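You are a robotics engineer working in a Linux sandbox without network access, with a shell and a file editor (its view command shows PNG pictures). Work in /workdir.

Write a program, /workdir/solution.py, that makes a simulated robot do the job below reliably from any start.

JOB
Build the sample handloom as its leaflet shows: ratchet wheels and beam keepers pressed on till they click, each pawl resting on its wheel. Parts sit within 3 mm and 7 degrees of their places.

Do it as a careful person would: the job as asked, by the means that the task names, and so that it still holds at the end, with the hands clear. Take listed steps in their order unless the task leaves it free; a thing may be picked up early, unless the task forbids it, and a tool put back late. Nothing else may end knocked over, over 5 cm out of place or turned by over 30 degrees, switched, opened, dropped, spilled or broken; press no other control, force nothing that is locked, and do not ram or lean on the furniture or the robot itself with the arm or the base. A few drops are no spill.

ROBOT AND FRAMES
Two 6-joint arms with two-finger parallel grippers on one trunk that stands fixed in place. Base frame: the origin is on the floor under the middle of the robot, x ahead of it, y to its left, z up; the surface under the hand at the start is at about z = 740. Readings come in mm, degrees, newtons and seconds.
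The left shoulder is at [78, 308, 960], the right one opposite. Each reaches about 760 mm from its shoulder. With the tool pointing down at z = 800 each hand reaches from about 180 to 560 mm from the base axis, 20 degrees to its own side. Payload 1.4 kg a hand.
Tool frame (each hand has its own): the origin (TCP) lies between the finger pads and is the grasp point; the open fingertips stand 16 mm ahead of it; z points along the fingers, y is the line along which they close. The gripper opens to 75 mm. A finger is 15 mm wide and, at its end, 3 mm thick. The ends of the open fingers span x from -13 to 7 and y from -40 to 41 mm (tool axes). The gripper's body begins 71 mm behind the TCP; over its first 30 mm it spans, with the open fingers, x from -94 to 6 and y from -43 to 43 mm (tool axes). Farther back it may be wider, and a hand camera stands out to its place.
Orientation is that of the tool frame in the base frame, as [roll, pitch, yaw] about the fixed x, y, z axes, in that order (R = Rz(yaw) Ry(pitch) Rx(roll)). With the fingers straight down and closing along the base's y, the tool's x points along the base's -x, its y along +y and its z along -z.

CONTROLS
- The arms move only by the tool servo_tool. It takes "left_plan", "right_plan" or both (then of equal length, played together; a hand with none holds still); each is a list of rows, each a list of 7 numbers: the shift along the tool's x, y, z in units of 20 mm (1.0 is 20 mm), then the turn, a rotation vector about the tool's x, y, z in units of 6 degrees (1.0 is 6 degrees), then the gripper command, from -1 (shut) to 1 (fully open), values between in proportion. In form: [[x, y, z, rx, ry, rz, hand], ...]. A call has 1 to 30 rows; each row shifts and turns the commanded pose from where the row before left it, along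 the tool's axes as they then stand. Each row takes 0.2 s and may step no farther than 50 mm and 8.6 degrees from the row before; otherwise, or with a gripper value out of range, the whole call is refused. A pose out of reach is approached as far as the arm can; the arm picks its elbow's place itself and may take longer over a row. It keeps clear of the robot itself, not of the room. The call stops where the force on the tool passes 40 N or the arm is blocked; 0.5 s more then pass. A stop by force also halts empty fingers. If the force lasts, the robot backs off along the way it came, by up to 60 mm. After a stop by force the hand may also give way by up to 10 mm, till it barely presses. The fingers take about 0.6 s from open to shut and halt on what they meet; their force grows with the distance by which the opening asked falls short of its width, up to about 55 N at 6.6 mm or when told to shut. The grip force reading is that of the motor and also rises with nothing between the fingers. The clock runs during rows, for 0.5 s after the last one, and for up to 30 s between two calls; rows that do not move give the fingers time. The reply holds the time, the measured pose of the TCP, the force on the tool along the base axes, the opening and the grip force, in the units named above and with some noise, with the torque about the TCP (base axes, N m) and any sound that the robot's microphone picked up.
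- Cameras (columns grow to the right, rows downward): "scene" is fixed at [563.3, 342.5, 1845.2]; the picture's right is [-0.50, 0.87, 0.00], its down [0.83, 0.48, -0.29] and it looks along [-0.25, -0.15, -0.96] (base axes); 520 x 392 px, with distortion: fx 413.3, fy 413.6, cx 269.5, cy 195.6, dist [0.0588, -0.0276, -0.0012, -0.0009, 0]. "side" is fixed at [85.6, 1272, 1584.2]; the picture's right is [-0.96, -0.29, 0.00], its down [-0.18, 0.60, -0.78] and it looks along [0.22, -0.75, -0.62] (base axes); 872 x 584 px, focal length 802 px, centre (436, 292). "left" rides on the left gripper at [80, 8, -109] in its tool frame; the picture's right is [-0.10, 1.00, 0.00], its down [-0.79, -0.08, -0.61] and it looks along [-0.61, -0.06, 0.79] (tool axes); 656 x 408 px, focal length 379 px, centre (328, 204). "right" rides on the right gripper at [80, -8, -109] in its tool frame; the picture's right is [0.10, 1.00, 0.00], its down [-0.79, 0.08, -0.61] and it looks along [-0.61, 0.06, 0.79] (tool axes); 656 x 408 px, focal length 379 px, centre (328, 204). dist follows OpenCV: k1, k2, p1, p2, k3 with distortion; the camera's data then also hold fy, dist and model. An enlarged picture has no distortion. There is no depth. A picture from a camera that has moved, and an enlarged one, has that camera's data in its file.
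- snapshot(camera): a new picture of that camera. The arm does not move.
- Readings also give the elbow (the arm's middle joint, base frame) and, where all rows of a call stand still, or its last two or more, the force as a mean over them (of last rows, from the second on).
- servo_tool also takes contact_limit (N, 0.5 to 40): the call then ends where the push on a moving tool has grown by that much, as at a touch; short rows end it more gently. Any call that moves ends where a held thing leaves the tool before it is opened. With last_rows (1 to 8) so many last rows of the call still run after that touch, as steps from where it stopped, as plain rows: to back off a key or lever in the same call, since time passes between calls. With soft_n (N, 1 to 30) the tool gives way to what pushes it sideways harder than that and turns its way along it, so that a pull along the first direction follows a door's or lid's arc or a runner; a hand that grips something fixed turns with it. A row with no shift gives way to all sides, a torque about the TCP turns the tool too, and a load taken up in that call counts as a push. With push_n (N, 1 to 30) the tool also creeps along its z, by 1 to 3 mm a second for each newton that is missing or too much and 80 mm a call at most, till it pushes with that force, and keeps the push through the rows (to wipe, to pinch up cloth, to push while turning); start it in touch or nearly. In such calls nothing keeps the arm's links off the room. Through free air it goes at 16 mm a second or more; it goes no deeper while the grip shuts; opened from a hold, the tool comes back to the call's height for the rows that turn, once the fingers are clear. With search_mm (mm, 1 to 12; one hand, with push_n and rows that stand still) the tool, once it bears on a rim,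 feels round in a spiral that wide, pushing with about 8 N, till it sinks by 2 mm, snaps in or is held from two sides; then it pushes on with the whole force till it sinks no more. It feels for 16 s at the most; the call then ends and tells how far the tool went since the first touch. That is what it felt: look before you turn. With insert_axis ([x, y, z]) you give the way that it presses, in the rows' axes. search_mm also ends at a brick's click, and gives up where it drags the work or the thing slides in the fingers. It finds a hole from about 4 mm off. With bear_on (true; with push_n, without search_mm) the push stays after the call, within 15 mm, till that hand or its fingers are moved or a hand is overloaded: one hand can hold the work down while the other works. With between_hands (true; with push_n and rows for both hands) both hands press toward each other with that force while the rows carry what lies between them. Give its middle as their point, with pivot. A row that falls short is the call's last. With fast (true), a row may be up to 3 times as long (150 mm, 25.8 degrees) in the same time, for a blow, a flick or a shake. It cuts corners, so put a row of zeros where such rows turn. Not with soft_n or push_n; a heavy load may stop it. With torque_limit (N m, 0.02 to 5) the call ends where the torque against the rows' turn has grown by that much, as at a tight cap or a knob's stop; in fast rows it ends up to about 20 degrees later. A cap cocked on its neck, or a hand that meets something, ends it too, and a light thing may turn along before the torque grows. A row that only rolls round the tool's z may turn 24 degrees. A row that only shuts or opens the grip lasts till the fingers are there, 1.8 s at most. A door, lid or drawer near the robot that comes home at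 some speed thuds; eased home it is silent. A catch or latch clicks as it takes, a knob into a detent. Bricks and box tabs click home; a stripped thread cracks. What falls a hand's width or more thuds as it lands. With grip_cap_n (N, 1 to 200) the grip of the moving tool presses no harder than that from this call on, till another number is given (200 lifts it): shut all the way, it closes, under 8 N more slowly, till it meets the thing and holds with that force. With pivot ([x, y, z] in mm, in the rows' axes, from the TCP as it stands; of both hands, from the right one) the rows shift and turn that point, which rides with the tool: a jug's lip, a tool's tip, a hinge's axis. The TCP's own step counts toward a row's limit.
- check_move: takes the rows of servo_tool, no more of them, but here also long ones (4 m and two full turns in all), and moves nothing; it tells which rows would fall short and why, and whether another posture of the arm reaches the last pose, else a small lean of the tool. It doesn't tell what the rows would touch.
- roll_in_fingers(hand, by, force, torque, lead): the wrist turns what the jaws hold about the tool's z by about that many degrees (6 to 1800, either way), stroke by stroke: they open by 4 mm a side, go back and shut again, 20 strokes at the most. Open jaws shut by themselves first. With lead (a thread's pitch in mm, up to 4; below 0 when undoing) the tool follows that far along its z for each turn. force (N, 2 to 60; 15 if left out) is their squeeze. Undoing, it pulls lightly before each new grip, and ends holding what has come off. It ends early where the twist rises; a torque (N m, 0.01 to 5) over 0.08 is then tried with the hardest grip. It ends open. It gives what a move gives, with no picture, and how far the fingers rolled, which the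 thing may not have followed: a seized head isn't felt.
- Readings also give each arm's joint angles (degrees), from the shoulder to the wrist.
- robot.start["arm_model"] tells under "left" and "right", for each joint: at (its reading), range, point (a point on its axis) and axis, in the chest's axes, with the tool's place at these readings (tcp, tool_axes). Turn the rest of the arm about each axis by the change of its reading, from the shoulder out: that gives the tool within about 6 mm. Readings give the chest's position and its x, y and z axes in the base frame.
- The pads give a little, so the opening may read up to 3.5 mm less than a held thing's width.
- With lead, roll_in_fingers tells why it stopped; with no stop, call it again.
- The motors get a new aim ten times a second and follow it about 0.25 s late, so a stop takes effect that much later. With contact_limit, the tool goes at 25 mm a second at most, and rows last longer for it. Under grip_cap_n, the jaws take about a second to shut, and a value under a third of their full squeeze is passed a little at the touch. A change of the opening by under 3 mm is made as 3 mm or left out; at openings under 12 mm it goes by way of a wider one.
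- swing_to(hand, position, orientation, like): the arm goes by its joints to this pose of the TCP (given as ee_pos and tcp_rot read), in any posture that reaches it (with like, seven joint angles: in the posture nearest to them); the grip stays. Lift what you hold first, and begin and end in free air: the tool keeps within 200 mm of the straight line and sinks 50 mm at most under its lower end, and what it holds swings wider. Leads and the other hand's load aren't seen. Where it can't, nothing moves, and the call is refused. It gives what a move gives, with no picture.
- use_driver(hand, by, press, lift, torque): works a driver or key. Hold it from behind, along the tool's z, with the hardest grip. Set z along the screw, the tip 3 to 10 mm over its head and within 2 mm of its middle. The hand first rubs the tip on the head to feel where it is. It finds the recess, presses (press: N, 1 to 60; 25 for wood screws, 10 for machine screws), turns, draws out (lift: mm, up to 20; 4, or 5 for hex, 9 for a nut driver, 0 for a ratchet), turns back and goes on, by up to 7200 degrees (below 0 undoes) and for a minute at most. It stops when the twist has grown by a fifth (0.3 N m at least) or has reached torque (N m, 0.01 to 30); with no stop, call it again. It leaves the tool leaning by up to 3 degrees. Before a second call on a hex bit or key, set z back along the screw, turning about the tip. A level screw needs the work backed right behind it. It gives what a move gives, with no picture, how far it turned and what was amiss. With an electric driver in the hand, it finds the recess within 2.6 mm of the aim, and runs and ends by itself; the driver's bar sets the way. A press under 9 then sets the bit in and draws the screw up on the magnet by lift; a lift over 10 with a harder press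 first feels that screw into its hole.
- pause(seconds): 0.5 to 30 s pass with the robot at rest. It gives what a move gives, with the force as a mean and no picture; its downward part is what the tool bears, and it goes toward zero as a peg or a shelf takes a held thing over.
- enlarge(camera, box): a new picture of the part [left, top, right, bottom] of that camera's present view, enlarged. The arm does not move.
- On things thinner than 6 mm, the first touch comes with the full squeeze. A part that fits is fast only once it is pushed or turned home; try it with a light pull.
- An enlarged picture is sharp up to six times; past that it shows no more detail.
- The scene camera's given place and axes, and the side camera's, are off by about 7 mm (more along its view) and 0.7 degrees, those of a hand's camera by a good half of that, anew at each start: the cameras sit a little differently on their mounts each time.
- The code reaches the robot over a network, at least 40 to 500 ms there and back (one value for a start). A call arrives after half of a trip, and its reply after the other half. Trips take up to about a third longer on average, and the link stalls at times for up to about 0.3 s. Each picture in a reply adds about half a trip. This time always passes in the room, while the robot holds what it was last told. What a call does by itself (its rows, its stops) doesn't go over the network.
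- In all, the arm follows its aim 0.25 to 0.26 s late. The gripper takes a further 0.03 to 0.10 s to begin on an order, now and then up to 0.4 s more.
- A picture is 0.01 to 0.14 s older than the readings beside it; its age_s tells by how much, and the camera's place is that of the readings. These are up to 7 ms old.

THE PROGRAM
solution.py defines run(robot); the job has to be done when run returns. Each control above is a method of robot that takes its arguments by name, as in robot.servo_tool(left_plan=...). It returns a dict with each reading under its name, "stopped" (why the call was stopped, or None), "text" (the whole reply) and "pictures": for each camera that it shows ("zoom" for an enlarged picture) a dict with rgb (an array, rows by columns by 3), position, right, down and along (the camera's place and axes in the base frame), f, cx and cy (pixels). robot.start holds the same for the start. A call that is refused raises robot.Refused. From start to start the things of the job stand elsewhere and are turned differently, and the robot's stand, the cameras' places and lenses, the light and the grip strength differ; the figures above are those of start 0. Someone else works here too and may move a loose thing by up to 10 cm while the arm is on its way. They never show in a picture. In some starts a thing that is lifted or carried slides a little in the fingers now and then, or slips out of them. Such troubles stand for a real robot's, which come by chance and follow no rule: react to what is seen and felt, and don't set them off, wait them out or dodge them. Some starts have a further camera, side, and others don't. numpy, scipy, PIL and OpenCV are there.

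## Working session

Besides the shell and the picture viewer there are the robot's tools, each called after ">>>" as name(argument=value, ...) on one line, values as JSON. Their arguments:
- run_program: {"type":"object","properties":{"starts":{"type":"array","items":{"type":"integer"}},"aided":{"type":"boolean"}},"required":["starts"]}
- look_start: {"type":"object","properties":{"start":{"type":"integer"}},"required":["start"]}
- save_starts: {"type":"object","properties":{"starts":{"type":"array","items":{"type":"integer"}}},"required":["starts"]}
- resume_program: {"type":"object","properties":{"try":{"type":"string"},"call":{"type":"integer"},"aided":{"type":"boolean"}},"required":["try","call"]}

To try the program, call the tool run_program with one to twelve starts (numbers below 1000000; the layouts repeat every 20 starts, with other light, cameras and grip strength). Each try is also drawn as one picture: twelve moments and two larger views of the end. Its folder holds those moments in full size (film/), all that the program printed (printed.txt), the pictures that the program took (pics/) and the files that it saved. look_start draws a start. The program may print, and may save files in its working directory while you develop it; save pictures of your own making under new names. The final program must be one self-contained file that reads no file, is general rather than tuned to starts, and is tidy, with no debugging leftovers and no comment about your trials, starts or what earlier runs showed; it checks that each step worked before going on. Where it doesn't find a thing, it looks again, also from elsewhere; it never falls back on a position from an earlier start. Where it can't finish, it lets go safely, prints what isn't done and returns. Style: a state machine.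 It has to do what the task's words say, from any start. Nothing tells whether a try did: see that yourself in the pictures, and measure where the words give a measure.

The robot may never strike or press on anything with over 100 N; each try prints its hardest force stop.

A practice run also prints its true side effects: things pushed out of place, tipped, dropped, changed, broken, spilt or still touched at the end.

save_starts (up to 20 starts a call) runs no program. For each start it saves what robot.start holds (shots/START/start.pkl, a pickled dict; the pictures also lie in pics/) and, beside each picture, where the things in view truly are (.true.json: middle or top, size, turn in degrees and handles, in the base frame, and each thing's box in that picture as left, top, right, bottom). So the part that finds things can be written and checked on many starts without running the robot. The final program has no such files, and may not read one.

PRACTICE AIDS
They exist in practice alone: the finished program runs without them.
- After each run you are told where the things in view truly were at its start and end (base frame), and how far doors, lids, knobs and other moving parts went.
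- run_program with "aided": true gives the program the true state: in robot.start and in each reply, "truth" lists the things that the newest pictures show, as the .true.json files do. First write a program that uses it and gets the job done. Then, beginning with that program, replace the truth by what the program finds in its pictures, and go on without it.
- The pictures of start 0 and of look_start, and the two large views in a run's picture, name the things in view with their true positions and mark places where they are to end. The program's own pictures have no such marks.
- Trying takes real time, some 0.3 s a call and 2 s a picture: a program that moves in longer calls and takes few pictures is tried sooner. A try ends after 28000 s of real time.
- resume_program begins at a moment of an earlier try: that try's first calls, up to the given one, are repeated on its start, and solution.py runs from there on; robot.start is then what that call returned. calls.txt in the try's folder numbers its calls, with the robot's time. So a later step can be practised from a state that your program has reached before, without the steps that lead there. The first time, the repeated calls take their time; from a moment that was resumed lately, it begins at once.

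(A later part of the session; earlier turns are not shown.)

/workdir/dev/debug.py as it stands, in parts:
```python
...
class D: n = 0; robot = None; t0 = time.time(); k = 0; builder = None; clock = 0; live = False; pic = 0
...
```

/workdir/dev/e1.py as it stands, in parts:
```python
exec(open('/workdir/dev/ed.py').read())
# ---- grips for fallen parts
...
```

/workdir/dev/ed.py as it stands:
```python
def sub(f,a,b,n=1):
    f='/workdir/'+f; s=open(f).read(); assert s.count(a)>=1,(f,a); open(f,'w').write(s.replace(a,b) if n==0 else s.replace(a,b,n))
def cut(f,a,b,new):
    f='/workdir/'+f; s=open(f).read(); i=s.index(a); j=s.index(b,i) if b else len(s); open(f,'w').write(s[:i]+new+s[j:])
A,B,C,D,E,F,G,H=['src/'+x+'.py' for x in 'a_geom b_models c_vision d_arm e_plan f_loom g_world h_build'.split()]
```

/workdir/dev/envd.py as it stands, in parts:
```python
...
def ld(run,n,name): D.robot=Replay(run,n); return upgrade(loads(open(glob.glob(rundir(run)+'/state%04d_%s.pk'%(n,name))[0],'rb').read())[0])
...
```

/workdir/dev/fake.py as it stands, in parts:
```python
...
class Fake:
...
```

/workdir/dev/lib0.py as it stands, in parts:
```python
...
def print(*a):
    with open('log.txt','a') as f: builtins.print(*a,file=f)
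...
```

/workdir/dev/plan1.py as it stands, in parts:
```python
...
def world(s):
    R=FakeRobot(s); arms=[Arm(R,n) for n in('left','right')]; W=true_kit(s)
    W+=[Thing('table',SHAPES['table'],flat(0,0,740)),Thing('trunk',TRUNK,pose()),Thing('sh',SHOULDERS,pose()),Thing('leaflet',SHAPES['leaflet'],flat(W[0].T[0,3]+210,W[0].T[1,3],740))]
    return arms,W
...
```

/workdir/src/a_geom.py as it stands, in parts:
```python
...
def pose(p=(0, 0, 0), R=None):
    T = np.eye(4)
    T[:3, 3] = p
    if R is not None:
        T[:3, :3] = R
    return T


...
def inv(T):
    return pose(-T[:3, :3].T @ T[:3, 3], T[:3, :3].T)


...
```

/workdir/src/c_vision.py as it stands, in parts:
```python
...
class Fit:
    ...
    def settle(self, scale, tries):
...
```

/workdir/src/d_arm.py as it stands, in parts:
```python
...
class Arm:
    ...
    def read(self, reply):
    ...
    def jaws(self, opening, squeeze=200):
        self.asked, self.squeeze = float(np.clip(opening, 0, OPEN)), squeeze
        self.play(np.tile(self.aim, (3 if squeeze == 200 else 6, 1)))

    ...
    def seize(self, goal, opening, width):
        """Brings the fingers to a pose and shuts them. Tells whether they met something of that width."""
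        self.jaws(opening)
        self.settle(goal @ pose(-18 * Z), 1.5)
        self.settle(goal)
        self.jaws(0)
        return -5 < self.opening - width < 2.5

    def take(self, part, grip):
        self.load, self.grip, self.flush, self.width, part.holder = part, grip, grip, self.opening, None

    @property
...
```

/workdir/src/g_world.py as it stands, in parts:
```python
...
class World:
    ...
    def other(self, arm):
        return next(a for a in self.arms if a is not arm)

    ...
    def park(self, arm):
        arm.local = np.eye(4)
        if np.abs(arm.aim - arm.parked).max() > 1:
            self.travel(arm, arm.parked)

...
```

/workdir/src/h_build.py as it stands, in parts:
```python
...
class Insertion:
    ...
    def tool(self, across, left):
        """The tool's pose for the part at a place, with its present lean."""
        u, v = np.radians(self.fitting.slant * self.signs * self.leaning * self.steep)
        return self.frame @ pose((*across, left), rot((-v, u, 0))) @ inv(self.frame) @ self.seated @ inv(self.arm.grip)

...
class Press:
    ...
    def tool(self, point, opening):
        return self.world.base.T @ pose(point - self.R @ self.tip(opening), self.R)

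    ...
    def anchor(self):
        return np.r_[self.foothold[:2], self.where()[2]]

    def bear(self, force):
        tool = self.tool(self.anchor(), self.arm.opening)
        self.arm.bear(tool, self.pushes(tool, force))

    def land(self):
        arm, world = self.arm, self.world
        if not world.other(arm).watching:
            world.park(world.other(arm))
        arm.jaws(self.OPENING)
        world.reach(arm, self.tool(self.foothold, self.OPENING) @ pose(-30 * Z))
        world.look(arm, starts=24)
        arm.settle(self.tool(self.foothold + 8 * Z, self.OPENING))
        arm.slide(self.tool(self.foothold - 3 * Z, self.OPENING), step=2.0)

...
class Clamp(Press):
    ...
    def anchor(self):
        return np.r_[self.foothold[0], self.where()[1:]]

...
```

```bash
cd /workdir; cp -r src src_old15; cat > dev/t.py <<'EOF'
exec(open('/workdir/dev/ed.py').read())
sub(H,'''        if not world.other(arm).watching:
            world.park(world.other(arm))
        arm.jaws(self.OPENING)''','''        world.park(world.other(arm))
        arm.jaws(self.OPENING)''')
sub(H,'''        tool = self.tool(self.anchor(), self.arm.opening)
''','''        tool = self.tool(np.minimum(self.anchor(), self.foothold + (np.inf, np.inf, 15)), self.arm.opening)
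''')
sub(D,'''        """Brings the fingers to a pose and shuts them. Tells whether they met something of that width."""
        self.jaws(opening)
        self.settle(goal @ pose(-18 * Z), 1.5)
        self.settle(goal)
        self.jaws(0)''','''        """Brings the fingers to a pose and shuts them. Tells whether they met something of that width.

        Fingers that land on something before they are there are tried a little to either side."""
        self.jaws(opening)
        for aside in (0, 2.5, -2.5):
            self.settle(goal @ pose((0, aside, -18)), 1.5)
            self.settle(goal @ pose(aside * Y))
            if (inv(goal) @ self.tool)[2, 3] > -3.5:
                break
        self.jaws(0)''')
EOF
python3 dev/t.py; cat dev/debug.py; cat dev/fake.py; cat dev/sum.sh
```

```text
# ================================================================ DEV ONLY
import pickle, io, os, time, builtins, traceback, base64, zlib
np.set_printoptions(precision=1, suppress=True, linewidth=200)
_SH = dict(SHAPES); _SH.update(F0=FINGERS[0], F1=FINGERS[1], PALM=PALM, HAND=HAND, L0=LINKS[0], L1=LINKS[1], L2=LINKS[2], TRUNK=TRUNK, SHO=SHOULDERS)
_ID = {id(v): k for k, v in _SH.items()}
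class D: n = 0; robot = None; t0 = time.time(); k = 0; builder = None; clock = 0; live = False; pic = 0
def log(*a):
    if not D.live: return builtins.print(*a)
    with open('log.txt', 'a') as f: builtins.print(D.n, *a, file=f)
class _P(pickle.Pickler):
    def persistent_id(s, o):
        if id(o) in _ID: return 'S' + _ID[id(o)]
        if isinstance(o, Spy): return 'robot'
        if isinstance(o, type) and globals().get(o.__name__) is o: return 'C' + o.__name__
class _U(pickle.Unpickler):
    def persistent_load(s, k): return D.robot if k == 'robot' else _SH[k[1:]] if k[0] == 'S' else globals()[k[1:]]
View.screens = []
def dumps(o):
    b = io.BytesIO(); _P(b, 2).dump(o); return zlib.compress(b.getvalue())
def loads(b): return _U(io.BytesIO(zlib.decompress(b))).load()
def _slim(r): return {k: v for k, v in r.items() if k not in ('pictures', 'arm_model', 'truth')}
class Spy:
    def __init__(s, r): s.r = r; s.start = r.start; s.Refused = r.Refused; s.truth = r.start.get('truth')
    def __getattr__(s, name):
        f = getattr(s.r, name)
        def call(**kw):
            D.n += 1
            r = f(**kw)
            if r.get('truth'): s.truth = r['truth']
            if r.get('pictures'): D.pic = D.n; open('piclist.txt', 'a').write('%d\n' % D.n)
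            D.clock = r.get('clock', D.clock)
            t = r.get('text', '')
            if r.get('stopped'): log('   STOPPED', r['stopped'])
            odd = [l for l in t.split('\n') if not l.startswith(('left_', 'right_', 'chest', 'left j', 'right j', 'clock'))]
            odd = [l for l in odd if not l.startswith(('stops so far', 'stopped in'))]
            if odd and name == 'servo_tool': log('   TEXT', odd, {k: v for k, v in r.items() if not k.startswith(('left', 'right', 'chest', 'clock', 'text', 'pictures', 'truth'))})
            with open('calls.pk', 'ab') as o: pickle.dump((D.n, name, kw, _slim(r)), o)
            return r
        return call
_read = Arm.read
def _read2(s, r): _read(s, _slim(r))
Arm.read = _read2
def overlay(fit, view, gamma=.7):
    im = np.ascontiguousarray((255 * (view.rgb[:, :, ::-1] / 255) ** gamma).astype(np.uint8))
    for m in fit.marks:
        if m.view is view:
            for p, t in zip(m.pixels, m.trust): cv2.circle(im, tuple(int(round(c * 16)) for c in p), 14, (0, 255, 0) if t > .55 else (0, 0, 255), -1, cv2.LINE_AA, 4)
    return im
_fit = Fit.__init__
def _fit2(s, views, things, scene, freedoms, *a, **k):
    before = {t: t.T for t in list(things) + list(views)}; t0 = time.time()
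    _fit(s, views, things, scene, freedoms, *a, **k)
    D.fit = s
    if getattr(D, 'quiet', False): return
    def mv(t):
        p = apply(before[t], t.shape.middle) if isinstance(t, Thing) else before[t][:3, 3]
        d = untwist(t.T @ inv(before[t]), p); return '%s %.1f' % (d[:3], np.degrees(np.linalg.norm(d[3:])))
    D.k += 1; own = [f.members[0] for f in freedoms if len(f.members) == 1 and f.basis.shape[1] == 6]
    log('   fit', D.k, 'W' if len(a) > 1 and a[:2] == (64, 160) else '', 'sc %.0f' % s.score, 'cam', mv(views[0]), '|', ' | '.join('%s %.2f/%d %s' % (t.name, s.support[t], s.count[t], mv(t) if i < 2 or t in own else '') for i, t in enumerate([t for t in things if s.count[t] or t in own])), '%.1fs' % (time.time() - t0))
    if D.live:
        for i, v in enumerate(views[::-1][:3 if len(views) < 4 and D.n > 33 else 1]): cv2.imwrite('f%04d_%d.jpg' % (D.k, D.pic - i), overlay(s, v), [1, 80])
    D.fit = s
Fit.__init__ = _fit2
_play = Arm.play
def _play2(s, qs, **k):
    ok = _play(s, qs, **k)
    if D.live:
        with open('joints.pk', 'ab') as o: pickle.dump((D.n, s.name, np.array(qs), s.q, s.force, k), o)
    return ok
Arm.play = _play2
_look = World.look
def _look2(s, *a, **k):
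    if D.live: open('look%04d.pk' % (D.n + 1), 'wb').write(dumps((s, a, k)))
    return _look(s, *a, **k)
World.look = _look2
def _wrap(name):
    f = getattr(Builder, name)
    def state(s, *a, **k):
        if D.live:
            open('state%04d_%s.pk' % (D.n, name), 'wb').write(dumps((s, name, D.n, D.k)))
            log('==', name, getattr(getattr(s, 'place', None), 'kind', ''), 'clock %.0f real %.0f' % (D.clock, time.time() - D.t0))
            if STOP and STOP(s, name): raise KeyboardInterrupt
        try: return f(s, *a, **k)
        except Setback as e: log('   SETBACK', e); raise
        except (ValueError, D.robot.Refused if hasattr(D.robot, 'Refused') else ValueError) as e: log('   SETBACK ERROR', traceback.format_exc()); raise
        finally:
            if name == 'check' and s.part in s.world.built:
                w = s.world; log('   placed', *('%.1f' % v for v in apart(s.part.T, w.base.T @ w.built[s.part])))
                log('   play', ' '.join('%s%s' % (t.name[:4], (inv(w.base.T) @ t.T)[:3, 3] - T[:3, 3]) for t, T in w.built.items() if D.fit.count.get(t, 0) > 30))
    state.__name__ = name
    setattr(Builder, name, state)
import re as _re, inspect as _in
for _n in STATES: _wrap(_n)
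def run(robot):
    D.robot = Spy(robot); D.live = True; D.t0 = time.time()
    try:
        if RESUME:
            b, name, D.n, D.k = loads(base64.b64decode(RESUME))
            D.robot.start = dict(robot.start, pictures={c: dict(p, rgb=np.zeros(p['rgb'], np.uint8)) for c, p in CAMS.items()})
            for old, new in zip(sum(b.steps, []), sum(leaflet_steps(), [])): old.fitting, old.T, old.home, old.settling = new.fitting, new.T, new.home, new.settling
            for p in b.places:
                if p.done and p.kind == 'pawl': b.world.built[p.part] = min(p.home @ kind_of('pawl').alike, key=lambda T: apart(T, b.world.built[p.part])[1])
            for a in b.world.arms: a.__dict__.setdefault('squeeze', 200); a.__dict__.setdefault('width', a.opening)
            b.world.__dict__.setdefault('tinges',{c:[] for c in('scene','left','right')})
            b.world.__dict__.setdefault('anchors', {t: t.T for t in b.world.holders})
            for p in b.places: p.__dict__.setdefault('fast', p.done); p.__dict__.setdefault('pressed', False)
            for k, v in dict(setbacks=0, misses=[], rested=None, inspections=0, hauls=0, swapped=False).items(): b.__dict__.setdefault(k, v)
            if 'holding' not in b.__dict__:
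                b.holding = next((l for l in [*b.legs, b.giving] if l and l.arm.load), None)
                if name not in ('insert', 'release'): b.insertion = None
            if getattr(b, 'insertion', None) and b.place: b.insertion.fitting = b.place.fitting
        else:
            b, name = Builder(D.robot), 'rise'
        D.builder = b
        if EXPERIMENT: EXPERIMENT(b, name)
        else: b.run(getattr(b, name))
    except KeyboardInterrupt: log('stopped on purpose')
    except Exception: log(traceback.format_exc()); builtins.print(traceback.format_exc()[-100:])
    log('END clock %.0f real %.0f' % (D.clock, time.time() - D.t0))
def true_of(name,near):
    ts=[t for t in (D.robot.truth or []) if name in t['name']]
    return min(ts,key=lambda t:np.linalg.norm(np.array(t['centre'])-near)) if ts else None
def show(I,tag='',truth=False):
    a=I.arm; R=inv(I.frame)@a.tool@a.grip@inv(I.seated)@I.frame; t=''
    if truth:
        a.robot.snapshot(camera=a.name); t=true_of(a.load.name.split()[-1],a.load.T[:3,3]); t=t and (t['centre'],t['foot_top_z'],t['yaw'],t['tilt'])
    log(tag,'at',I.where(),'tilt',np.degrees(rotvec(R)),'F',a.force@I.frame[:3,:3],t)
def extra(a): return [l for l in a.reply['text'].split('\n') if not l.startswith(('left_','right_','chest','left j','right j'))]

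def _trace(name, cls=Insertion):
    f = getattr(cls, name)
    def g(s, *a, **k):
        r = f(s, *a, **k)
        if name == 'lead': show(s, '      L')
        elif name == 'bear': show(s, '      B%.0f%s' % (a[0], np.array(a[1]) if len(a) > 1 else ''))
        elif name == 'measure': show(s, '    measure shift %s' % s.shift)
        elif name == 'hover': show(s, '    hover %s' % s.signs)
        elif name == 'attempt': log('    ATTEMPT', s.part.name, r)
        return r
    setattr(cls, name, g)
for _n in ('lead', 'bear', 'hover', 'measure', 'attempt'): _trace(_n)
_trace('attempt', Threading)
_cb = Press.bear
def _cb2(s, f):
    _cb(s, f); a = s.arm
    log('      C%d' % f, 'tip', s.where() - s.foothold, 'open', a.opening, 'F', a.force @ s.world.base.T[:3, :3], 'off %.0f %.1f' % apart(a.tool, a.aimed), a.clicked)
Press.bear = _cb2

def _tr(cls, name, fmt):
    f = getattr(cls, name)
    def g(s, *a, **k):
        r = f(s, *a, **k)
        if name == 'guesses': r = list(r)
        log('   ' + name.upper(), fmt(s, r, *a)); return r
    setattr(cls, name, g)
_tr(Search, 'guesses', lambda s, r, v, c: (c, ['%.2f %s' % (x, T[:3, 3]) for x, T in sorted(r, key=lambda g: -g[0])[:1]]))
_tr(Search, 'examine', lambda s, r, g: ('%.2f' % r[0], 'from', g[:3, 3], 'to', r[1][:3, 3], 'up', r[1][2, :3].round(2).tolist()))
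_tr(Builder, 'effort', lambda s, r, T: '%s %.0f %.1f' % (T[:2, 3], heading(T), r))
_tr(Planner, 'plan', lambda s, r, *a: '%s %.1f %s' % (s.part.name, r[0], [(l.arm.name, l.ending) for l in r[1]]))

_ident = Search.identify
def _ident2(s, views, guess):
    live, D.live, quiet = D.live, False, getattr(D, 'quiet', False)
    if live:
        pack = [(dict(v.__dict__, rgb=None, picture=None), cv2.imencode('.png', v.rgb.round().astype(np.uint8))[1]) for v in views]
        open('ident%04d.pk' % D.n, 'wb').write(dumps((s, pack, guess, D.robot.truth)))
    D.quiet = True; t0 = time.time()
    try:
        r = _ident(s, views, guess); keep = s.part.T; s.polish(views, r[1]); s.part.T = keep
    finally: D.live, D.quiet = live, quiet
    if live:
        log('   ident %.0fs' % (time.time() - t0), [(int((m.trust > .55).sum()), len(m.trust)) for m in D.fit.marks])
        cv2.imwrite('z_id%04d.jpg' % D.n, np.hstack([cv2.resize(overlay(D.fit, v), (int(300 * v.size[0] / v.size[1]), 300)) for v in views]), [1, 80])
    return r
Search.identify = _ident2
exec(open('/workdir/dev/envd.py').read())
class Fake:
    "perfect kinematics, the same pictures again and again: only good for finding exceptions"
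    class Refused(Exception): pass
    def __init__(s,world,run):
        s.w=world; s.start=Replay(run).start; s.truth=None
        s.T={a.name:a.nominal@frames(a.aim[None])[3,0] for a in world.arms}; s.o={a.name:a.opening for a in world.arms}
    def servo_tool(s,**k):
        for h in s.T:
            for r in k.get(h+'_plan',[]):
                s.T[h]=s.T[h]@pose(np.array(r[:3])*20,rot(np.radians(np.array(r[3:6])*6))); s.o[h]=max((r[6]+1)*37.5,13)
        out={'stopped':None}
        for h,T in s.T.items(): out.update({h+'_ee_pos':T[:3,3],h+'_tcp_rot':Rotation.from_matrix(T[:3,:3]).as_euler('xyz',degrees=True),h+'_opening':s.o[h],h+'_contact_force':[0,0,0]})
        return out
    def snapshot(s,camera): return {'pictures':{camera:s.start['pictures'][camera]}}
    def enlarge(s,camera,box): return {'pictures':{'zoom':s.start['pictures'][camera]}}
def faked(run,n):
    b=state(run,n); f=Fake(b.world,run); b.world.robot=f; D.robot=f
    for a in b.world.arms: a.robot=f
    return b
#!/bin/bash
for d in /workdir/runs/$1_start*; do echo "-- ${d##*start}: $(grep -E 'ATTEMPT|placed|SETB|STOPP|Error' $d/log.txt | sed -E 's/ +/ /g; s/ATTEMPT //; s/(\.[0-9])[0-9]+/\1/g; s/ True/+/; s/ False/-/; s/^[0-9]+ placed/=/; s/ (side|beam)//' | cut -c1-90 | tr '\n' ';' | sed 's/;=/=/g' | cut -c1-${2:-700})"; done
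```

```bash
cd /workdir; cat src/0_head.py; cat src/f_loom.py
```

```text
import contextlib
import functools
import itertools
import math

import cv2
import numpy as np
from scipy.optimize import least_squares
from scipy.spatial import ConvexHull
from scipy.spatial.transform import Rotation

# ---------------------------------------------------------------- the loom

U, V = 0, 1


class Fitting:
    """How a kind of part goes home, along way in the base's frame. U and V are the two directions across that way.

    The part leads with a point nose mm ahead of its origin. rims tells with how many mm to go it can land on
    something, and in which directions it is then to be swept. In each direction it comes leaning by slant degrees
    and aside mm from its middle, and its guides may give way by give mm. For the last short mm there is no room
    for the fingers to open, and it may be let go with enough mm to go."""

    def __init__(self, nose, rims, slant, aside, give=(0, 0), way=-Z, short=0.0, enough=2.5, clicks=False):
        self.nose, self.rims, self.way, self.short, self.enough, self.clicks = nose, rims, way, short, enough, clicks
        self.slant, self.aside, self.give = (np.array(pair, float) for pair in (slant, aside, give))
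        self.levels = np.array([max((left for left, axes in rims.items() if axis in axes), default=0) for axis in (U, V)])
        self.entry = max(rims) + 2


FITTINGS = {
    'side': Fitting(0, {14: (V, U), 7: (U,)}, (1, 12), (3, 4), (4, 0)),
    'post': Fitting(0, {17: (V, U)}, (8, 8), (4, 4)),
    'rail': Fitting(-18, {36: (V,), 18: (U,)}, (12, 0), (3.5, 0), (0, 4)),
    'beam': Fitting(0, {41: (V,), 30: (U,)}, (0, 0), (0, 0), (0, 3), enough=12),
    'wheel': Fitting(7, {17: (V,)}, (0, -12), (0, 3), way=Y, short=9, clicks=True),
    'keeper': Fitting(17, {17: (U,), 7: (V,)}, (12, 0), (4, 0), enough=4, clicks=True),
    'pawl': Fitting(5, {16: (V,)}, (0, -12), (0, 3), way=Y, short=7),
    'heddle': Fitting(0, {74: (U,), 67: (U, V)}, (10, 3.5), (3.5, 3), (4, 4)),
    'shuttle': Fitting(5, {8: (U,)}, (8, 0), (4, 0), (2, 4)),
}


# How loosely the parts sit in the loom: sigmas of their shift in mm and their turn in degrees, in the base's axes.
PLAY = {'side': ((0.3, 0.4, 0), (1.5, 0, 0)), 'post': ((0.3, 0.3, 0), (0.8, 0.8, 0)), 'rail': ((0.4, 0.8, 0), 0),
        'beam': ((0.3, 1.8, 0), 0), 'wheel': ((0, 2, 0), (0, 6, 0)), 'keeper': ((0, 1, 0), 0),
        'pawl': ((0, 1.5, 0), (0, 3, 0)), 'heddle': ((1, 1, 0), 0), 'shuttle': ((1, 1, 0), 0)}


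class Place:
    """Where a part belongs, in the base's frame. It is put in at T, from where it settles at home."""

    def __init__(self, kind, home, T=None):
        self.kind, self.home, self.fitting = kind, home, FITTINGS[kind.split()[-1]]
        self.T = home if T is None else T
        self.settling = home @ inv(self.T)
        self.part, self.done, self.fast, self.pressed = None, False, False, False

    def holds(self, T):
        """Tells whether the part, at the pose T in the base's frame, sits here."""
        shape, off = SHAPES[self.kind], inv(self.home) @ T
        near = np.linalg.norm(apply(off, shape.middle) - shape.middle) < 3.5 and shape.depth(apply(off, shape.corners)).max() < 5.5
        return near and min(apart(off, alike)[1] for alike in kind_of(self.kind).alike) < 30


def pawl_place(s):
    """A pawl goes on raised over its wheel, and with its hub ahead, since a finger is in the way of its tip."""
    return Place('pawl', flat(s * 42, -100, 69.5, 90 - 90 * s) @ spun(X, 90) @ spun(Z, -3),
                 flat(s * 42, -99, 69.5, 90 - 93 * s) @ spun(X, 90) @ spun(Z, 5))


def leaflet_steps():
    return [
        [Place('plain side', flat(0, 85, -14)), Place('pinned side', flat(0, -85, -14))],
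        [Place('post', flat(0, 64, -17, 180)), Place('post', flat(0, -64, -17))]
        + mirrored(lambda s: Place('rail', flat(s * 128, 0, 30, 90))),
        [Place('cloth beam', flat(-85, 0, 40.6, 90)), Place('warp beam', flat(85, 0, 40.6, 90))],
        mirrored(lambda s: Place('wheel', pose((s * 85, -100, 40.6)) @ spun(X, 90)))
        + [Place('keeper', flat(s * 85, t * 85, 66)) for t in (-1, 1) for s in (-1, 1)],
        mirrored(pawl_place) + [Place('heddle', flat(0, 0, 23, 90)), Place('shuttle', flat(-35, 0, 88, 90))]]


class Hold:
    """A family of grips: the fingertips at one of the tips, closing along across, and pointing along towards
    after a lean about across. They open by gap a side, and only a hold that fits is used to put a part in."""

    def __init__(self, tips, across, towards, width, leans=range(-60, 61, 10), gap=7.0, fits=True, cost=0.0):
        self.width, self.gap, self.fits = width, gap, fits
        self.tools, self.costs = [], []
        for (rank, tip), lean, y in itertools.product(enumerate(tips), leans, (across, -across)):
            z = turn(across, lean) @ towards
            self.tools.append(pose(tip - TIP[2] * z, np.column_stack([np.cross(y, z), y, z])))
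            self.costs.append(cost + 0.3 * rank + (lean / 70) ** 2)


class Kind:
    """The grips of a kind of part as tool poses in its frame, and the turns that leave it as it was."""

    def __init__(self, name, holds, alike):
        self.shape, self.holds, self.alike = SHAPES[name], holds, np.array(alike)
        rows = [(T, cost, h.width, h.gap, h.fits) for h in holds for T, cost in zip(h.tools, h.costs)]
        tools, costs, widths, gaps, fits = (np.array(column) for column in zip(*rows))
        alone = Obstacles([Thing(name, self.shape, pose())])
        free = (alone.room(hand_pieces(tools, widths + 2 * gaps)) > 1.5) & (self.shape.depth(apply(tools, [LENS])[:, 0]) > 30)
        self.tools = (self.alike[:, None] @ tools[free]).reshape(-1, 4, 4)
        self.costs, self.widths, self.gaps, self.fits = (np.tile(a[free], len(alike)) for a in (costs, widths, gaps, fits))
        self.openings = self.widths + 2 * self.gaps


@functools.cache
def kind_of(name):
    same, half_turn = [pose()], [pose(), spun(Z, 180)]
    if name == 'base':
        return Kind(name, [Hold([(x, 98.25, -10) for x in (0, 50, -50, 100, -100)], Y, -Z, 13.5, (-20, 0, 20), 4.0)], half_turn)
    if name.endswith('side'):
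        fallen = mirrored(lambda s: Hold([(x, 3 * s, 73) for x in (-107, 107)], X, s * Y, 30.8, (-20, 0, 20), 3.5, False))
        return Kind(name, [Hold([(0, 0, 77), (12, 0, 77), (-12, 0, 77)], Y, -Z, 12)] + fallen, same)
    if name.endswith('beam'):
        tips = [(x, 0, -7) for x in (0, 20, -20, 40, -40)]
        return Kind(name, [Hold(tips, Y, -Z, 34 if name == 'cloth beam' else 40, range(-60, 61, 15), gap=5.0)],
                    [spun(X, a) for a in range(0, 360, 20)])
    if name == 'rail':
        return Kind(name, [Hold([(x, 0, 24) for x in (0, 25, -25)], Y, -Z, 10),
                           Hold([(x, 2.5, 22) for x in (55, -55)], Z, Y, 44, (-30, 0, 30), 5.0, False)], half_turn)
    if name == 'post':
        return Kind(name, [Hold([(0, 0, 88), (0, 0, 96)], X, -Z, 24),
                           Hold([(0, 0, 40)], X, -Z, 24, (-90, -70, 70, 90), fits=False),
                           Hold([(0, 0, 30)], Y, -Z, 20, (-90, -70, 70, 90), fits=False)], same)
    if name == 'heddle':
        return Kind(name, [Hold([(x, 0, 72) for x in (0, 25, -25)], Y, -Z, 10)], half_turn)
    if name == 'shuttle':
        return Kind(name, [Hold([(x, 0, -4) for x in (0, 20, -20, 40, -40)], Y, -Z, 27, gap=5.0),
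                           Hold([(x, 0, 0) for x in (75, -75)], Z, Y, 10, (-30, 0, 30), fits=False)],
                    half_turn + [T @ spun(X, 180) for T in half_turn])
    if name == 'keeper':
        wide = range(-90, 91, 15)
        return Kind(name, [Hold([(0, 0, 2.5), (0, 0, 5), (8, 0, 4), (11, 0, 4)], Y, -Z, 15, wide, gap=5.0),
                           Hold([(0, 0, 2.5), (0, 0, 5), (0, 3, 6), (0, -3, 6)], X, -Z, 30, wide, gap=4.0, cost=0.3),
                           Hold([(0, y, -10) for y in (3, -3)], X, -Z, 12, range(90, 271, 30), 5.0, False),
                           Hold([(0, 0, -8)], Y, -Z, 12, range(90, 271, 30), 5.0, False),
                           Hold([(x, y, -2.5) for x in (-3, 0, 3) for y in (-3, 1)], Z, -Y, 29, range(-90, 91, 10), 4.0, False)], half_turn)
    if name == 'wheel':
        return Kind(name, [Hold([(0, 0, -4)], Y, -Z, 44, (-40, -20, 0, 20, 40), gap=5.0, fits=False),
                           Hold([(10, 0, 0)], Z, -X, 14, (0,), gap=4.0)],
                    [spun(Z, a) @ spun(X, b) for a in np.arange(0, 360, 22.5) for b in (0, 180)])
    return Kind(name, [Hold([(0, 0, -2.5)], Y, -Z, 18, (-40, -20, 0, 20, 40), gap=5.0, fits=False),
                       Hold([(34, -3, 0)], Z, -Y, 10, gap=4.0)], [pose(), spun(X, 180)])


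# More places to grip a part that has fallen: the way across, the width, and the values of x, y and z between the pads.
FALLEN = {
    'side': [(X, 30.8, (-107, 107), (0,), (70, 75)), (X, 53.4, (-118.3, 118.3), (0,), (63, 72)),
             (Y, 12, range(-105, 106, 35), (0,), (25, 50))],
    'rail': [(Y, 10, (0, 30, 60), (0,), (22,)), (Y, 10, (85,), (0,), (31,)), (Z, 44, (0, 25, 48, 68, 97.5), (0,), (22,))],
    'post': [(X, 24, (0,), (0,), range(11, 101, 11)), (Y, 20, (0,), (0,), (11, 21, 31))],
    'heddle': [(Y, 10, (0, 25, 50), (0,), (10, 80)), (Y, 10, (54,), (0,), (30, 45, 60))],
    'shuttle': [(Y, 21.6, (68, 88), (0,), (0,)), (Z, 10, (68, 88), (0,), (0,))],
}


@functools.cache
def fallen_kind_of(name):
    kind = kind_of(name)
    holds = [Hold([point + 2.5 * towards], across, towards, width, range(-40, 41, 10), 3.0, False,
                  2 + np.linalg.norm(point - kind.shape.middle) / 60)
             for across, width, *values in FALLEN[name.split()[-1]] for point in itertools.product(*values)
             for towards in (s * np.roll(across, k) for s in (-1, 1) for k in (1, 2))]
    return Kind(name, kind.holds + holds, kind.alike)


def upright(up):
    return Rotation.align_vectors([Z], [unit(up)])[0].as_matrix()


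def lying(shape, R):
    return pose(-(shape.corners @ R[2]).min() * Z, R)


def rests_of(name):
    """The poses in which a part can lie on the level z = 0; in the first it is safe to put it down."""
    ups = {'post': (Z, X, -X, Y, -Y), 'keeper': (Z, Y, -Z, (0.88, 0, 0.47)), 'rail': (Z, Y), 'heddle': (Z, Y),
           'plain side': (Z, Y, -Y), 'pinned side': (Z, -Y, (0, 0.97, 0.23)), 'pawl': (Z, (-0.08, 1, 0))}.get(name, [Z])
    return [lying(SHAPES[name], upright(up)) for up in ups]


def attitudes(name, tilted):
    """The ways in which a part may lie turned: at rest on a level, or leaning on something as well."""
    shape, rests = SHAPES[name], [T[:3, :3] for T in rests_of(name)]
    if tilted:
        ups = [turn(Z, 137.5 * k) @ turn(Y, math.degrees(math.acos(1 - (k + 0.5) / 20))) @ Z for k in range(40)]
        rests += [upright(up / np.maximum(shape.high - shape.low, 40) ** 0.75) for up in ups]
    return np.vstack([turns(Z, np.arange(0, 360, np.clip(400 / shape.reach, 4, 12))) @ R for R in rests])


class Leg:
    """One hand's share in moving a part: its grip, the part's pose at the end, and what happens there."""

    PLACE, PASS, PUT_DOWN, PUT_BACK = 'place', 'pass', 'put down', 'put back'

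    def __init__(self, arm, tool, width, gap, fits, end=None, ending=None):
        self.arm, self.tool, self.width, self.gap, self.fits = arm, tool, width, gap, fits
        self.opening, self.end, self.ending = width + 2 * gap, end, ending

    def until(self, end, ending):
        return Leg(self.arm, self.tool, self.width, self.gap, self.fits, end, ending)


class Planner:
    """Finds the legs that take a part to its place: directly, from hand to hand, or by way of a put-down."""

    BACK, LIFT, STAND_OFF = 45.0, 45.0, 20.0
    PASSING, RESTING, FREEING = 5.0, 7.0, 50.0
    CHOICE, kind_of = 25, staticmethod(kind_of)

    def __init__(self, arms, things, part, place, base, leeway=0.0, whim=0):
        """The fingers may brush things by leeway mm. After setbacks, a whim above 0 makes it try other grips."""
        self.arms, self.part, self.kind, self.leeway = arms, part, self.kind_of(part.name), leeway
        self.costs = self.kind.costs + np.random.default_rng(whim).uniform(0, min(whim, 3), len(self.kind.costs))
        self.things = [t for t in things if t is not part]
        way, short = base[:3, :3] @ place.fitting.way, place.fitting.short
        self.goals = base @ place.T @ self.kind.alike
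        self.short, self.out = -way * short, -way * (place.fitting.entry + self.STAND_OFF - short)
        fits, count = self.kind.fits, len(self.kind.tools)
        self.last_costs = {arm: np.full(count, np.inf) for arm in arms}
        self.last_ends = {arm: np.zeros((count, 4, 4)) for arm in arms}
        for arm in arms:
            self.last_costs[arm][fits], self.last_ends[arm][fits] = self.placing(
                arm, self.kind.tools[fits], self.kind.openings[fits])

    def lifting(self, arm, tools, openings, most=150):
        return working(arm, self.things, tools, openings, self.LIFT * Z, self.leeway, most)

    def picking(self, arm, T, costs=0.0):
        """For each grip, the cost of picking the part up from the pose T, on top of the given costs."""
        costs, kind = costs + self.costs, self.kind
        ks = np.isfinite(costs)
        costs[ks] += self.lifting(arm, T @ kind.tools[ks], kind.openings[ks], 12 * self.CHOICE)
        return costs

    def placing(self, arm, tools, openings):
        """For each of some grips: the cost of putting the part in with it, and the part's pose then."""
        every = (shifted(self.goals, self.short) @ tools[:, None]).reshape(-1, 4, 4)
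        _, first, back = np.unique((every.reshape(-1, 16) @ np.sqrt(np.arange(16))).round(4), True, True)
        cost = working(arm, self.things, every[first], np.repeat(openings, len(self.goals))[first], self.out, self.leeway)
        cost = cost[back].reshape(len(tools), -1)
        return cost.min(1), self.goals[cost.argmin(1)]

    def leg(self, arm, k):
        kind = self.kind
        return Leg(arm, kind.tools[k], kind.widths[k], kind.gaps[k], kind.fits[k], self.last_ends[arm][k], Leg.PLACE)

    def plan(self, held=None):
        """The cost and the legs, beginning with the leg held if the part is in a hand already."""
        if held:
            cost, end = self.placing(held.arm, held.tool[None], np.array([held.opening]))
            firsts, plans = [(0.0, held)], [(cost[0] if held.fits else np.inf, [held.until(end[0], Leg.PLACE)])]
        else:
            firsts, plans = [], []
            for arm in self.arms:
                costs = self.picking(arm, self.part.T)
                firsts += [(costs[k], self.leg(arm, k)) for k in np.argsort(costs)[:self.CHOICE] if np.isfinite(costs[k])]
                costs = costs + self.last_costs[arm]
                plans.append((costs.min(), [self.leg(arm, costs.argmin())]))
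        placeable = any(np.isfinite(costs).any() for costs in self.last_costs.values())
        for planning in (self.passing, self.resting, self.freeing) if placeable else ():
            plans += planning(firsts, min(cost for cost, _ in plans))
        cost, legs = min(plans, key=lambda plan: plan[0])
        return cost, legs if np.isfinite(cost) else []

    def passing(self, firsts, limit):
        pairs, plans = [], []
        for cost, leg in firsts:
            taker = next(a for a in self.arms if a is not leg.arm)
            costs = cost + self.PASSING + self.costs + self.last_costs[taker]
            ks = np.argsort(costs)[:min(200, (costs < limit).sum())]
            if len(ks):
                costs = costs[ks] + cramped(self.between_hands(leg, ks) - 1, self.leeway / 2)
                pairs += [(costs[i], leg, self.leg(taker, ks[i])) for i in np.argsort(costs)[:5]]
        for cost, giving, taking in sorted(pairs, key=lambda pair: pair[0])[:40]:
            if cost + 0.5 < limit:
                effort, end = self.meeting(giving, taking)
                plans.append((cost + effort, [giving.until(end, Leg.PASS), taking]))
                limit = min(limit, cost + effort)
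        return plans

    def between_hands(self, leg, ks):
        """The room between the hand of a leg and hands with the grips ks, either of them open."""
        kind, rooms = self.kind, []
        for mine, theirs in ((leg.width, kind.openings), (leg.opening, kind.widths)):
            hand = [Thing('hand', shape, T[0]) for shape, T in hand_pieces(leg.tool[None], mine)]
            rooms.append(Obstacles(hand).room(hand_pieces(kind.tools[ks], theirs[ks]), 8.0))
        return np.minimum(*rooms)

    def meeting(self, giving, taking):
        """The cost of the best pose at which to pass the part on, and that pose."""
        poses = meeting_poses()
        qs = [[leg.arm.joints(poses @ leg.tool @ pose(-back * Z)) for back in (0, self.BACK)] for leg in (giving, taking)]
        cost = sum(strain(q) + (q[:, 3:] ** 2).sum(1) / 12000 for pair in qs for q in pair) / 2
        for k in np.argsort(cost)[:min(8, np.isfinite(cost).sum())]:
            giver, taker = giving.arm.body(qs[0][0][k], giving.opening), taking.arm.pieces(qs[1][0][k], taking.opening)
            rooms = [Obstacles(giver).room(taker[4:]), Obstacles(giver[4:]).room(taker[:4]),
                     Mover(giving.arm, self.things, giving.opening, self.part, inv(giving.tool)).room([qs[0][0][k]]),
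                     Mover(taking.arm, self.things, taking.opening).room([qs[1][0][k]])]
            if min(rooms) > 12:
                return cost[k], poses[k]
        return np.inf, None

    def spots(self, rest, count):
        """Poses in which the part can be left on a tray or on the base, lying as it does in the pose rest."""
        rng, shape = np.random.default_rng(0), self.kind.shape
        floors = [t.T @ pose(rng.uniform(t.shape.low, t.shape.high) * (1, 1, 0) + FLOORS[t.name] * Z)
                  for t in self.things if t.name in FLOORS for _ in range(count)]
        spots = np.array([T @ spun(Z, rng.uniform(0, 360)) @ rest @ self.kind.alike[rng.integers(len(self.kind.alike))]
                          for T in floors])
        under = apply(spots, shape.corners[np.argsort(shape.corners[:, 0])[::1 + len(shape.corners) // 16]])
        under[:, :, 2] = under[:, :, 2].min(1, keepdims=True) - 3
        borne = [t.shape.depth(apply(inv(t.T), under.reshape(-1, 3))) < 0 for t in self.things if t.name in FLOORS]
        free = Obstacles(self.things).room([(shape, shifted(spots, 8 * Z))], 8.0) > 7.5
        return spots[free & np.any(borne, 0).reshape(len(spots), -1).all(1)]

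    def resting(self, firsts, limit):
        if not firsts or limit < self.RESTING + 2:
            return []
        spots, plans = self.spots(rests_of(self.part.name)[0], 500), []
        if not len(spots):
            return []

        def rough(arm, tools, costs):
            at = (spots[:, None] @ tools).reshape(-1, 4, 4)
            return (strain(arm.joints(at)) + 2.5 * (1 + at[:, 2, 2])).reshape(len(spots), -1).T + costs[:, None]
        lasts = {arm: np.argsort(costs + self.costs)[:60] for arm, costs in self.last_costs.items()}
        putting = np.vstack([rough(leg.arm, leg.tool[None], np.array([cost])) for cost, leg in firsts])
        taking = np.vstack([rough(arm, self.kind.tools[ks], self.last_costs[arm][ks]) for arm, ks in lasts.items()])
        total = putting.min(0) + taking.min(0)
        for k in np.argsort(total)[:min(10, np.isfinite(total).sum())]:
            options = [firsts[i] for i in np.argsort(putting[:, k])[:3]]
            costs = [cost + self.lifting(leg.arm, (spots[k] @ leg.tool)[None], np.array([leg.opening]))[0] for cost, leg in options]
            cost = min(costs) + min(self.picking(arm, spots[k], self.last_costs[arm]).min() for arm in self.arms)
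            plans.append((cost + self.RESTING, [options[np.argmin(costs)][1].until(spots[k], Leg.PUT_DOWN)]))
        return plans

    def freeing(self, firsts, limit):
        """As a last resort the part is only put down where there are more ways to take it."""
        plans = []
        for rest in rests_of(self.part.name) if np.isinf(limit) else []:
            spots = self.spots(rest, 200)
            for cost, leg in sorted(firsts, key=lambda first: first[0])[:3]:
                costs = cost + self.lifting(leg.arm, spots @ leg.tool, np.full(len(spots), leg.opening))
                for k in np.argsort(costs)[:min(3, np.isfinite(costs).sum())]:
                    ways = sum(np.isfinite(self.picking(arm, spots[k])).sum() for arm in self.arms)
                    plans.append((self.FREEING + costs[k] + 200 / (ways + 1), [leg.until(spots[k], Leg.PUT_DOWN)]))
            if plans:
                break
        return plans

    def returning(self, held, rest):
        """The leg by which a part in a hand is put back at the pose rest, or else wherever that can be done."""
        cost = self.lifting(held.arm, (rest @ held.tool)[None], np.array([held.opening]))[0]
        plans = [(cost, [held.until(rest, Leg.PUT_DOWN)]), *self.freeing([(0.0, held)], cost)]
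        return held.until(min(plans, key=lambda plan: plan[0])[1][0].end, Leg.PUT_BACK)


class Salvager(Planner):
    """Plans for a fallen part, with more grips. The other hand may hold it till the first one has taken it anew."""

    CHOICE, kind_of = 70, staticmethod(fallen_kind_of)

    def freeing(self, firsts, limit):
        plans, every = [], np.arange(len(self.costs))
        for cost, first in sorted(firsts, key=lambda first: first[0])[:24:8] if np.isinf(limit) else []:
            helper, lasts = next(a for a in self.arms if a is not first.arm), self.costs + self.last_costs[first.arm]
            last = self.leg(first.arm, lasts.argmin())
            costs = cost + lasts.min() + self.costs + sum(cramped(self.between_hands(leg, every) - 1) for leg in (first, last))
            for k in np.argsort(costs)[:min(12, np.isfinite(costs).sum())]:
                helping = self.leg(helper, k)
                effort, end = self.meeting(first, helping)
                if np.isfinite(effort):
                    plans.append((costs[k] + effort + self.meeting(helping, last)[0], [first.until(end, Leg.PASS), helping]))
        return plans + super().freeing(firsts, min([limit, *(cost for cost, _ in plans)]))


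def working(arm, things, tools, openings, away, leeway=0.0, most=150):
    """What it costs to work at each of some tool poses, to come along the fingers and to leave by away."""
    qs = [arm.joints(T) for T in (tools, tools @ pose(-Planner.BACK * Z), shifted(tools, away))]
    cost = sum(strain(q) for q in qs) / 3 + 2.5 * (1 + tools[:, 2, 2])
    rows = np.argsort(cost)[:min(most, np.isfinite(cost).sum())]
    total = np.full(len(cost), np.inf)
    if len(rows):
        room = Mover(arm, things, np.tile(openings[rows], 3)).room(np.vstack([q[rows] for q in qs]), 8.0)
        total[rows] = cost[rows] + cramped(room.reshape(3, -1).min(0), leeway)
    return total


def cramped(room, leeway=0.0):
    """What it costs to work with so little room. At a price, up to leeway mm of the least room may be lacking."""
    lack = np.maximum(0.8 - room, 0)
    return np.where(lack <= leeway, 4 / (room + lack) - 0.5 + 14 * lack / max(leeway, 1), np.inf)


@functools.cache
def meeting_poses(count=5000):
    poses = np.tile(np.eye(4), (count, 1, 1))
    poses[:, :3, :3] = Rotation.random(count, 0).as_matrix()
    poses[:, :3, 3] = np.random.default_rng(0).uniform((330, -90, 930), (470, 90, 1020), (count, 3))
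    return poses
```

```bash
cd /workdir; cat dev/envd.py | head -50; ls runs/054_start154 | grep -E "state.*(press|grasp|insert)" | tr '\n' ' '
```

```text
exec(open('/workdir/dev/env.py').read())
STATES=[];STOP=None
exec(compile(open('/workdir/dev/debug.py').read(),'debug','exec'))
def undist(p):
    Km=np.array([[p['f'],0,p['cx']-.5],[0,p.get('fy',p['f']),p['cy']-.5],[0,0,1]])
    q=dict(p); q['rgb']=cv2.undistort(p['rgb'],Km,np.array(p.get('dist',[0]*5)),None,K(p)); return q
def rundir(r): return glob.glob('/workdir/runs/%s*'%r)[0]
class Replay:
    "hands back the recorded pictures from call n on"
    def __init__(s,run,n=0):
        s.d=rundir(run); s.n=n; s.start={'pictures':{c:loadpic(None,sorted(glob.glob('/workdir/runs/*_start%s/pics/000_%s.png'%(s.d.split('start')[-1],c)))[0]) for c in('scene','left','right')}}
    def _next(s):
        ns=[int(x) for x in open(s.d+'/piclist.txt')]; fs=sorted([f for f in glob.glob(s.d+'/pics/*.png') if not os.path.basename(f).startswith('000_')],key=lambda f:int(os.path.basename(f).split('_')[0]))
        i=[k for k,n in enumerate(ns) if n>s.n][0]; s.n=ns[i]; f=fs[i-len(ns)]
        return {'pictures':{f.split('_')[-1][:-4]:loadpic(None,f)}}
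    def snapshot(s,**k): return s._next()
    def enlarge(s,**k): return s._next()
def upgrade(b):
    b.world.__dict__.setdefault('tinges',{c:[] for c in('scene','left','right')})
    b.world.__dict__.setdefault('anchors', {t: t.T for t in b.world.holders})
    for p in b.places: p.__dict__.setdefault('fast', p.done); p.__dict__.setdefault('pressed', False)
    return b
def state(run,n):
    D.robot=Replay(run,n); f=sorted(glob.glob(rundir(run)+'/state%04d_*.pk'%n),key=os.path.getmtime)[0]; return upgrade(loads(open(f,'rb').read())[0])
def relook(run,n):
    D.robot=Replay(run,n-1); return loads(open(rundir(run)+'/look%04d.pk'%n,'rb').read())
def calls(run):
    out=[];f=open(rundir(run)+'/calls.pk','rb')
    try:
        while 1: out.append(pickle.load(f))
    except EOFError: return out
def stream(run,name):
    out=[];f=open(rundir(run)+'/'+name,'rb')
    try:
        while 1: out.append(pickle.load(f))
    except EOFError: return out
def ld(run,n,name): D.robot=Replay(run,n); return upgrade(loads(open(glob.glob(rundir(run)+'/state%04d_%s.pk'%(n,name))[0],'rb').read())[0])
def why(arm,things,tool,opening,away):
    for tag,T in (('at',tool),('back',tool@pose(-45*Z)),('away',shifted(tool,away))):
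        q=arm.joints(T); s=''
        if np.isfinite(q).all():
            rs=sorted((Mover(arm,[t],opening).obstacles.room(arm.pieces([q],opening)[:-1])[0],t.name) for t in things)[:2]
            s='%s guard %.1f'%([(round(float(r),1),n) for r,n in rs],Mover.guard(arm,[q],opening)[0])
        print('  ',tag,q,'%.1f'%strain(q),s)
state0063_grasp.pk state0077_insert.pk state0169_grasp.pk state0183_insert.pk state0226_grasp.pk state0238_insert.pk state0291_grasp.pk state0303_insert.pk state0349_grasp.pk state0360_insert.pk state0403_grasp.pk state0414_insert.pk state0490_grasp.pk state0502_insert.pk state0542_grasp.pk state0556_insert.pk state0603_grasp.pk state0618_grasp.pk state0632_insert.pk state0662_press.pk state0699_grasp.pk state0717_grasp.pk state0732_insert.pk state0765_press.pk state0794_grasp.pk state0806_insert.pk state0890_press.pk state0979_grasp.pk state0999_grasp.pk state1016_insert.pk state1052_press.pk state1131_grasp.pk state1147_insert.pk state1178_press.pk state1206_grasp.pk state1235_grasp.pk state1253_insert.pk state1290_press.pk state1315_grasp.pk state1352_grasp.pk state1371_insert.pk state1405_press.pk state1433_grasp.pk state1453_grasp.pk state1469_insert.pk state1508_grasp.pk state1525_grasp.pk state1540_insert.pk state1766_grasp.pk state1779_insert.pk state1990_grasp.pk state2002_insert.pk state2066_grasp.pk state2080_insert.pk 
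```

```bash
cd /workdir; cat > dev/t.py <<'EOF'
exec(open('/workdir/dev/fake.py').read())
import io,contextlib
def fk(run,n,name):
    b=ld(run,n,name); f=Fake(b.world,run); b.world.robot=f; D.robot=f
    for a in b.world.arms: a.robot=f
    return b
for n,name in ((63,'grasp'),(662,'press'),(1052,'press'),(632,'insert')):
    b=fk('054_start154',n,name); o=io.StringIO()
    with contextlib.redirect_stdout(o):
        try: r=getattr(b,name)().__name__
        except Setback as e: r='setback %s'%e
    print(n,name,r,len(o.getvalue().split('\n')))
EOF
timeout 500 python3 dev/t.py; python3 -m pyflakes --version 2>&1 | head -1
```

```text
63 grasp weigh 1
662 press setback the wheel does not click 15
1052 press setback the keeper does not click 11
632 insert setback the wheel is not in the fingers as it was 5
python3.13: No module named pyflakes
```

```bash
cd /workdir; python3 dev/mk.py "stop=s.setbacks>6 or time.time()-D.t0>4500"
```

```text
2952 lines
```

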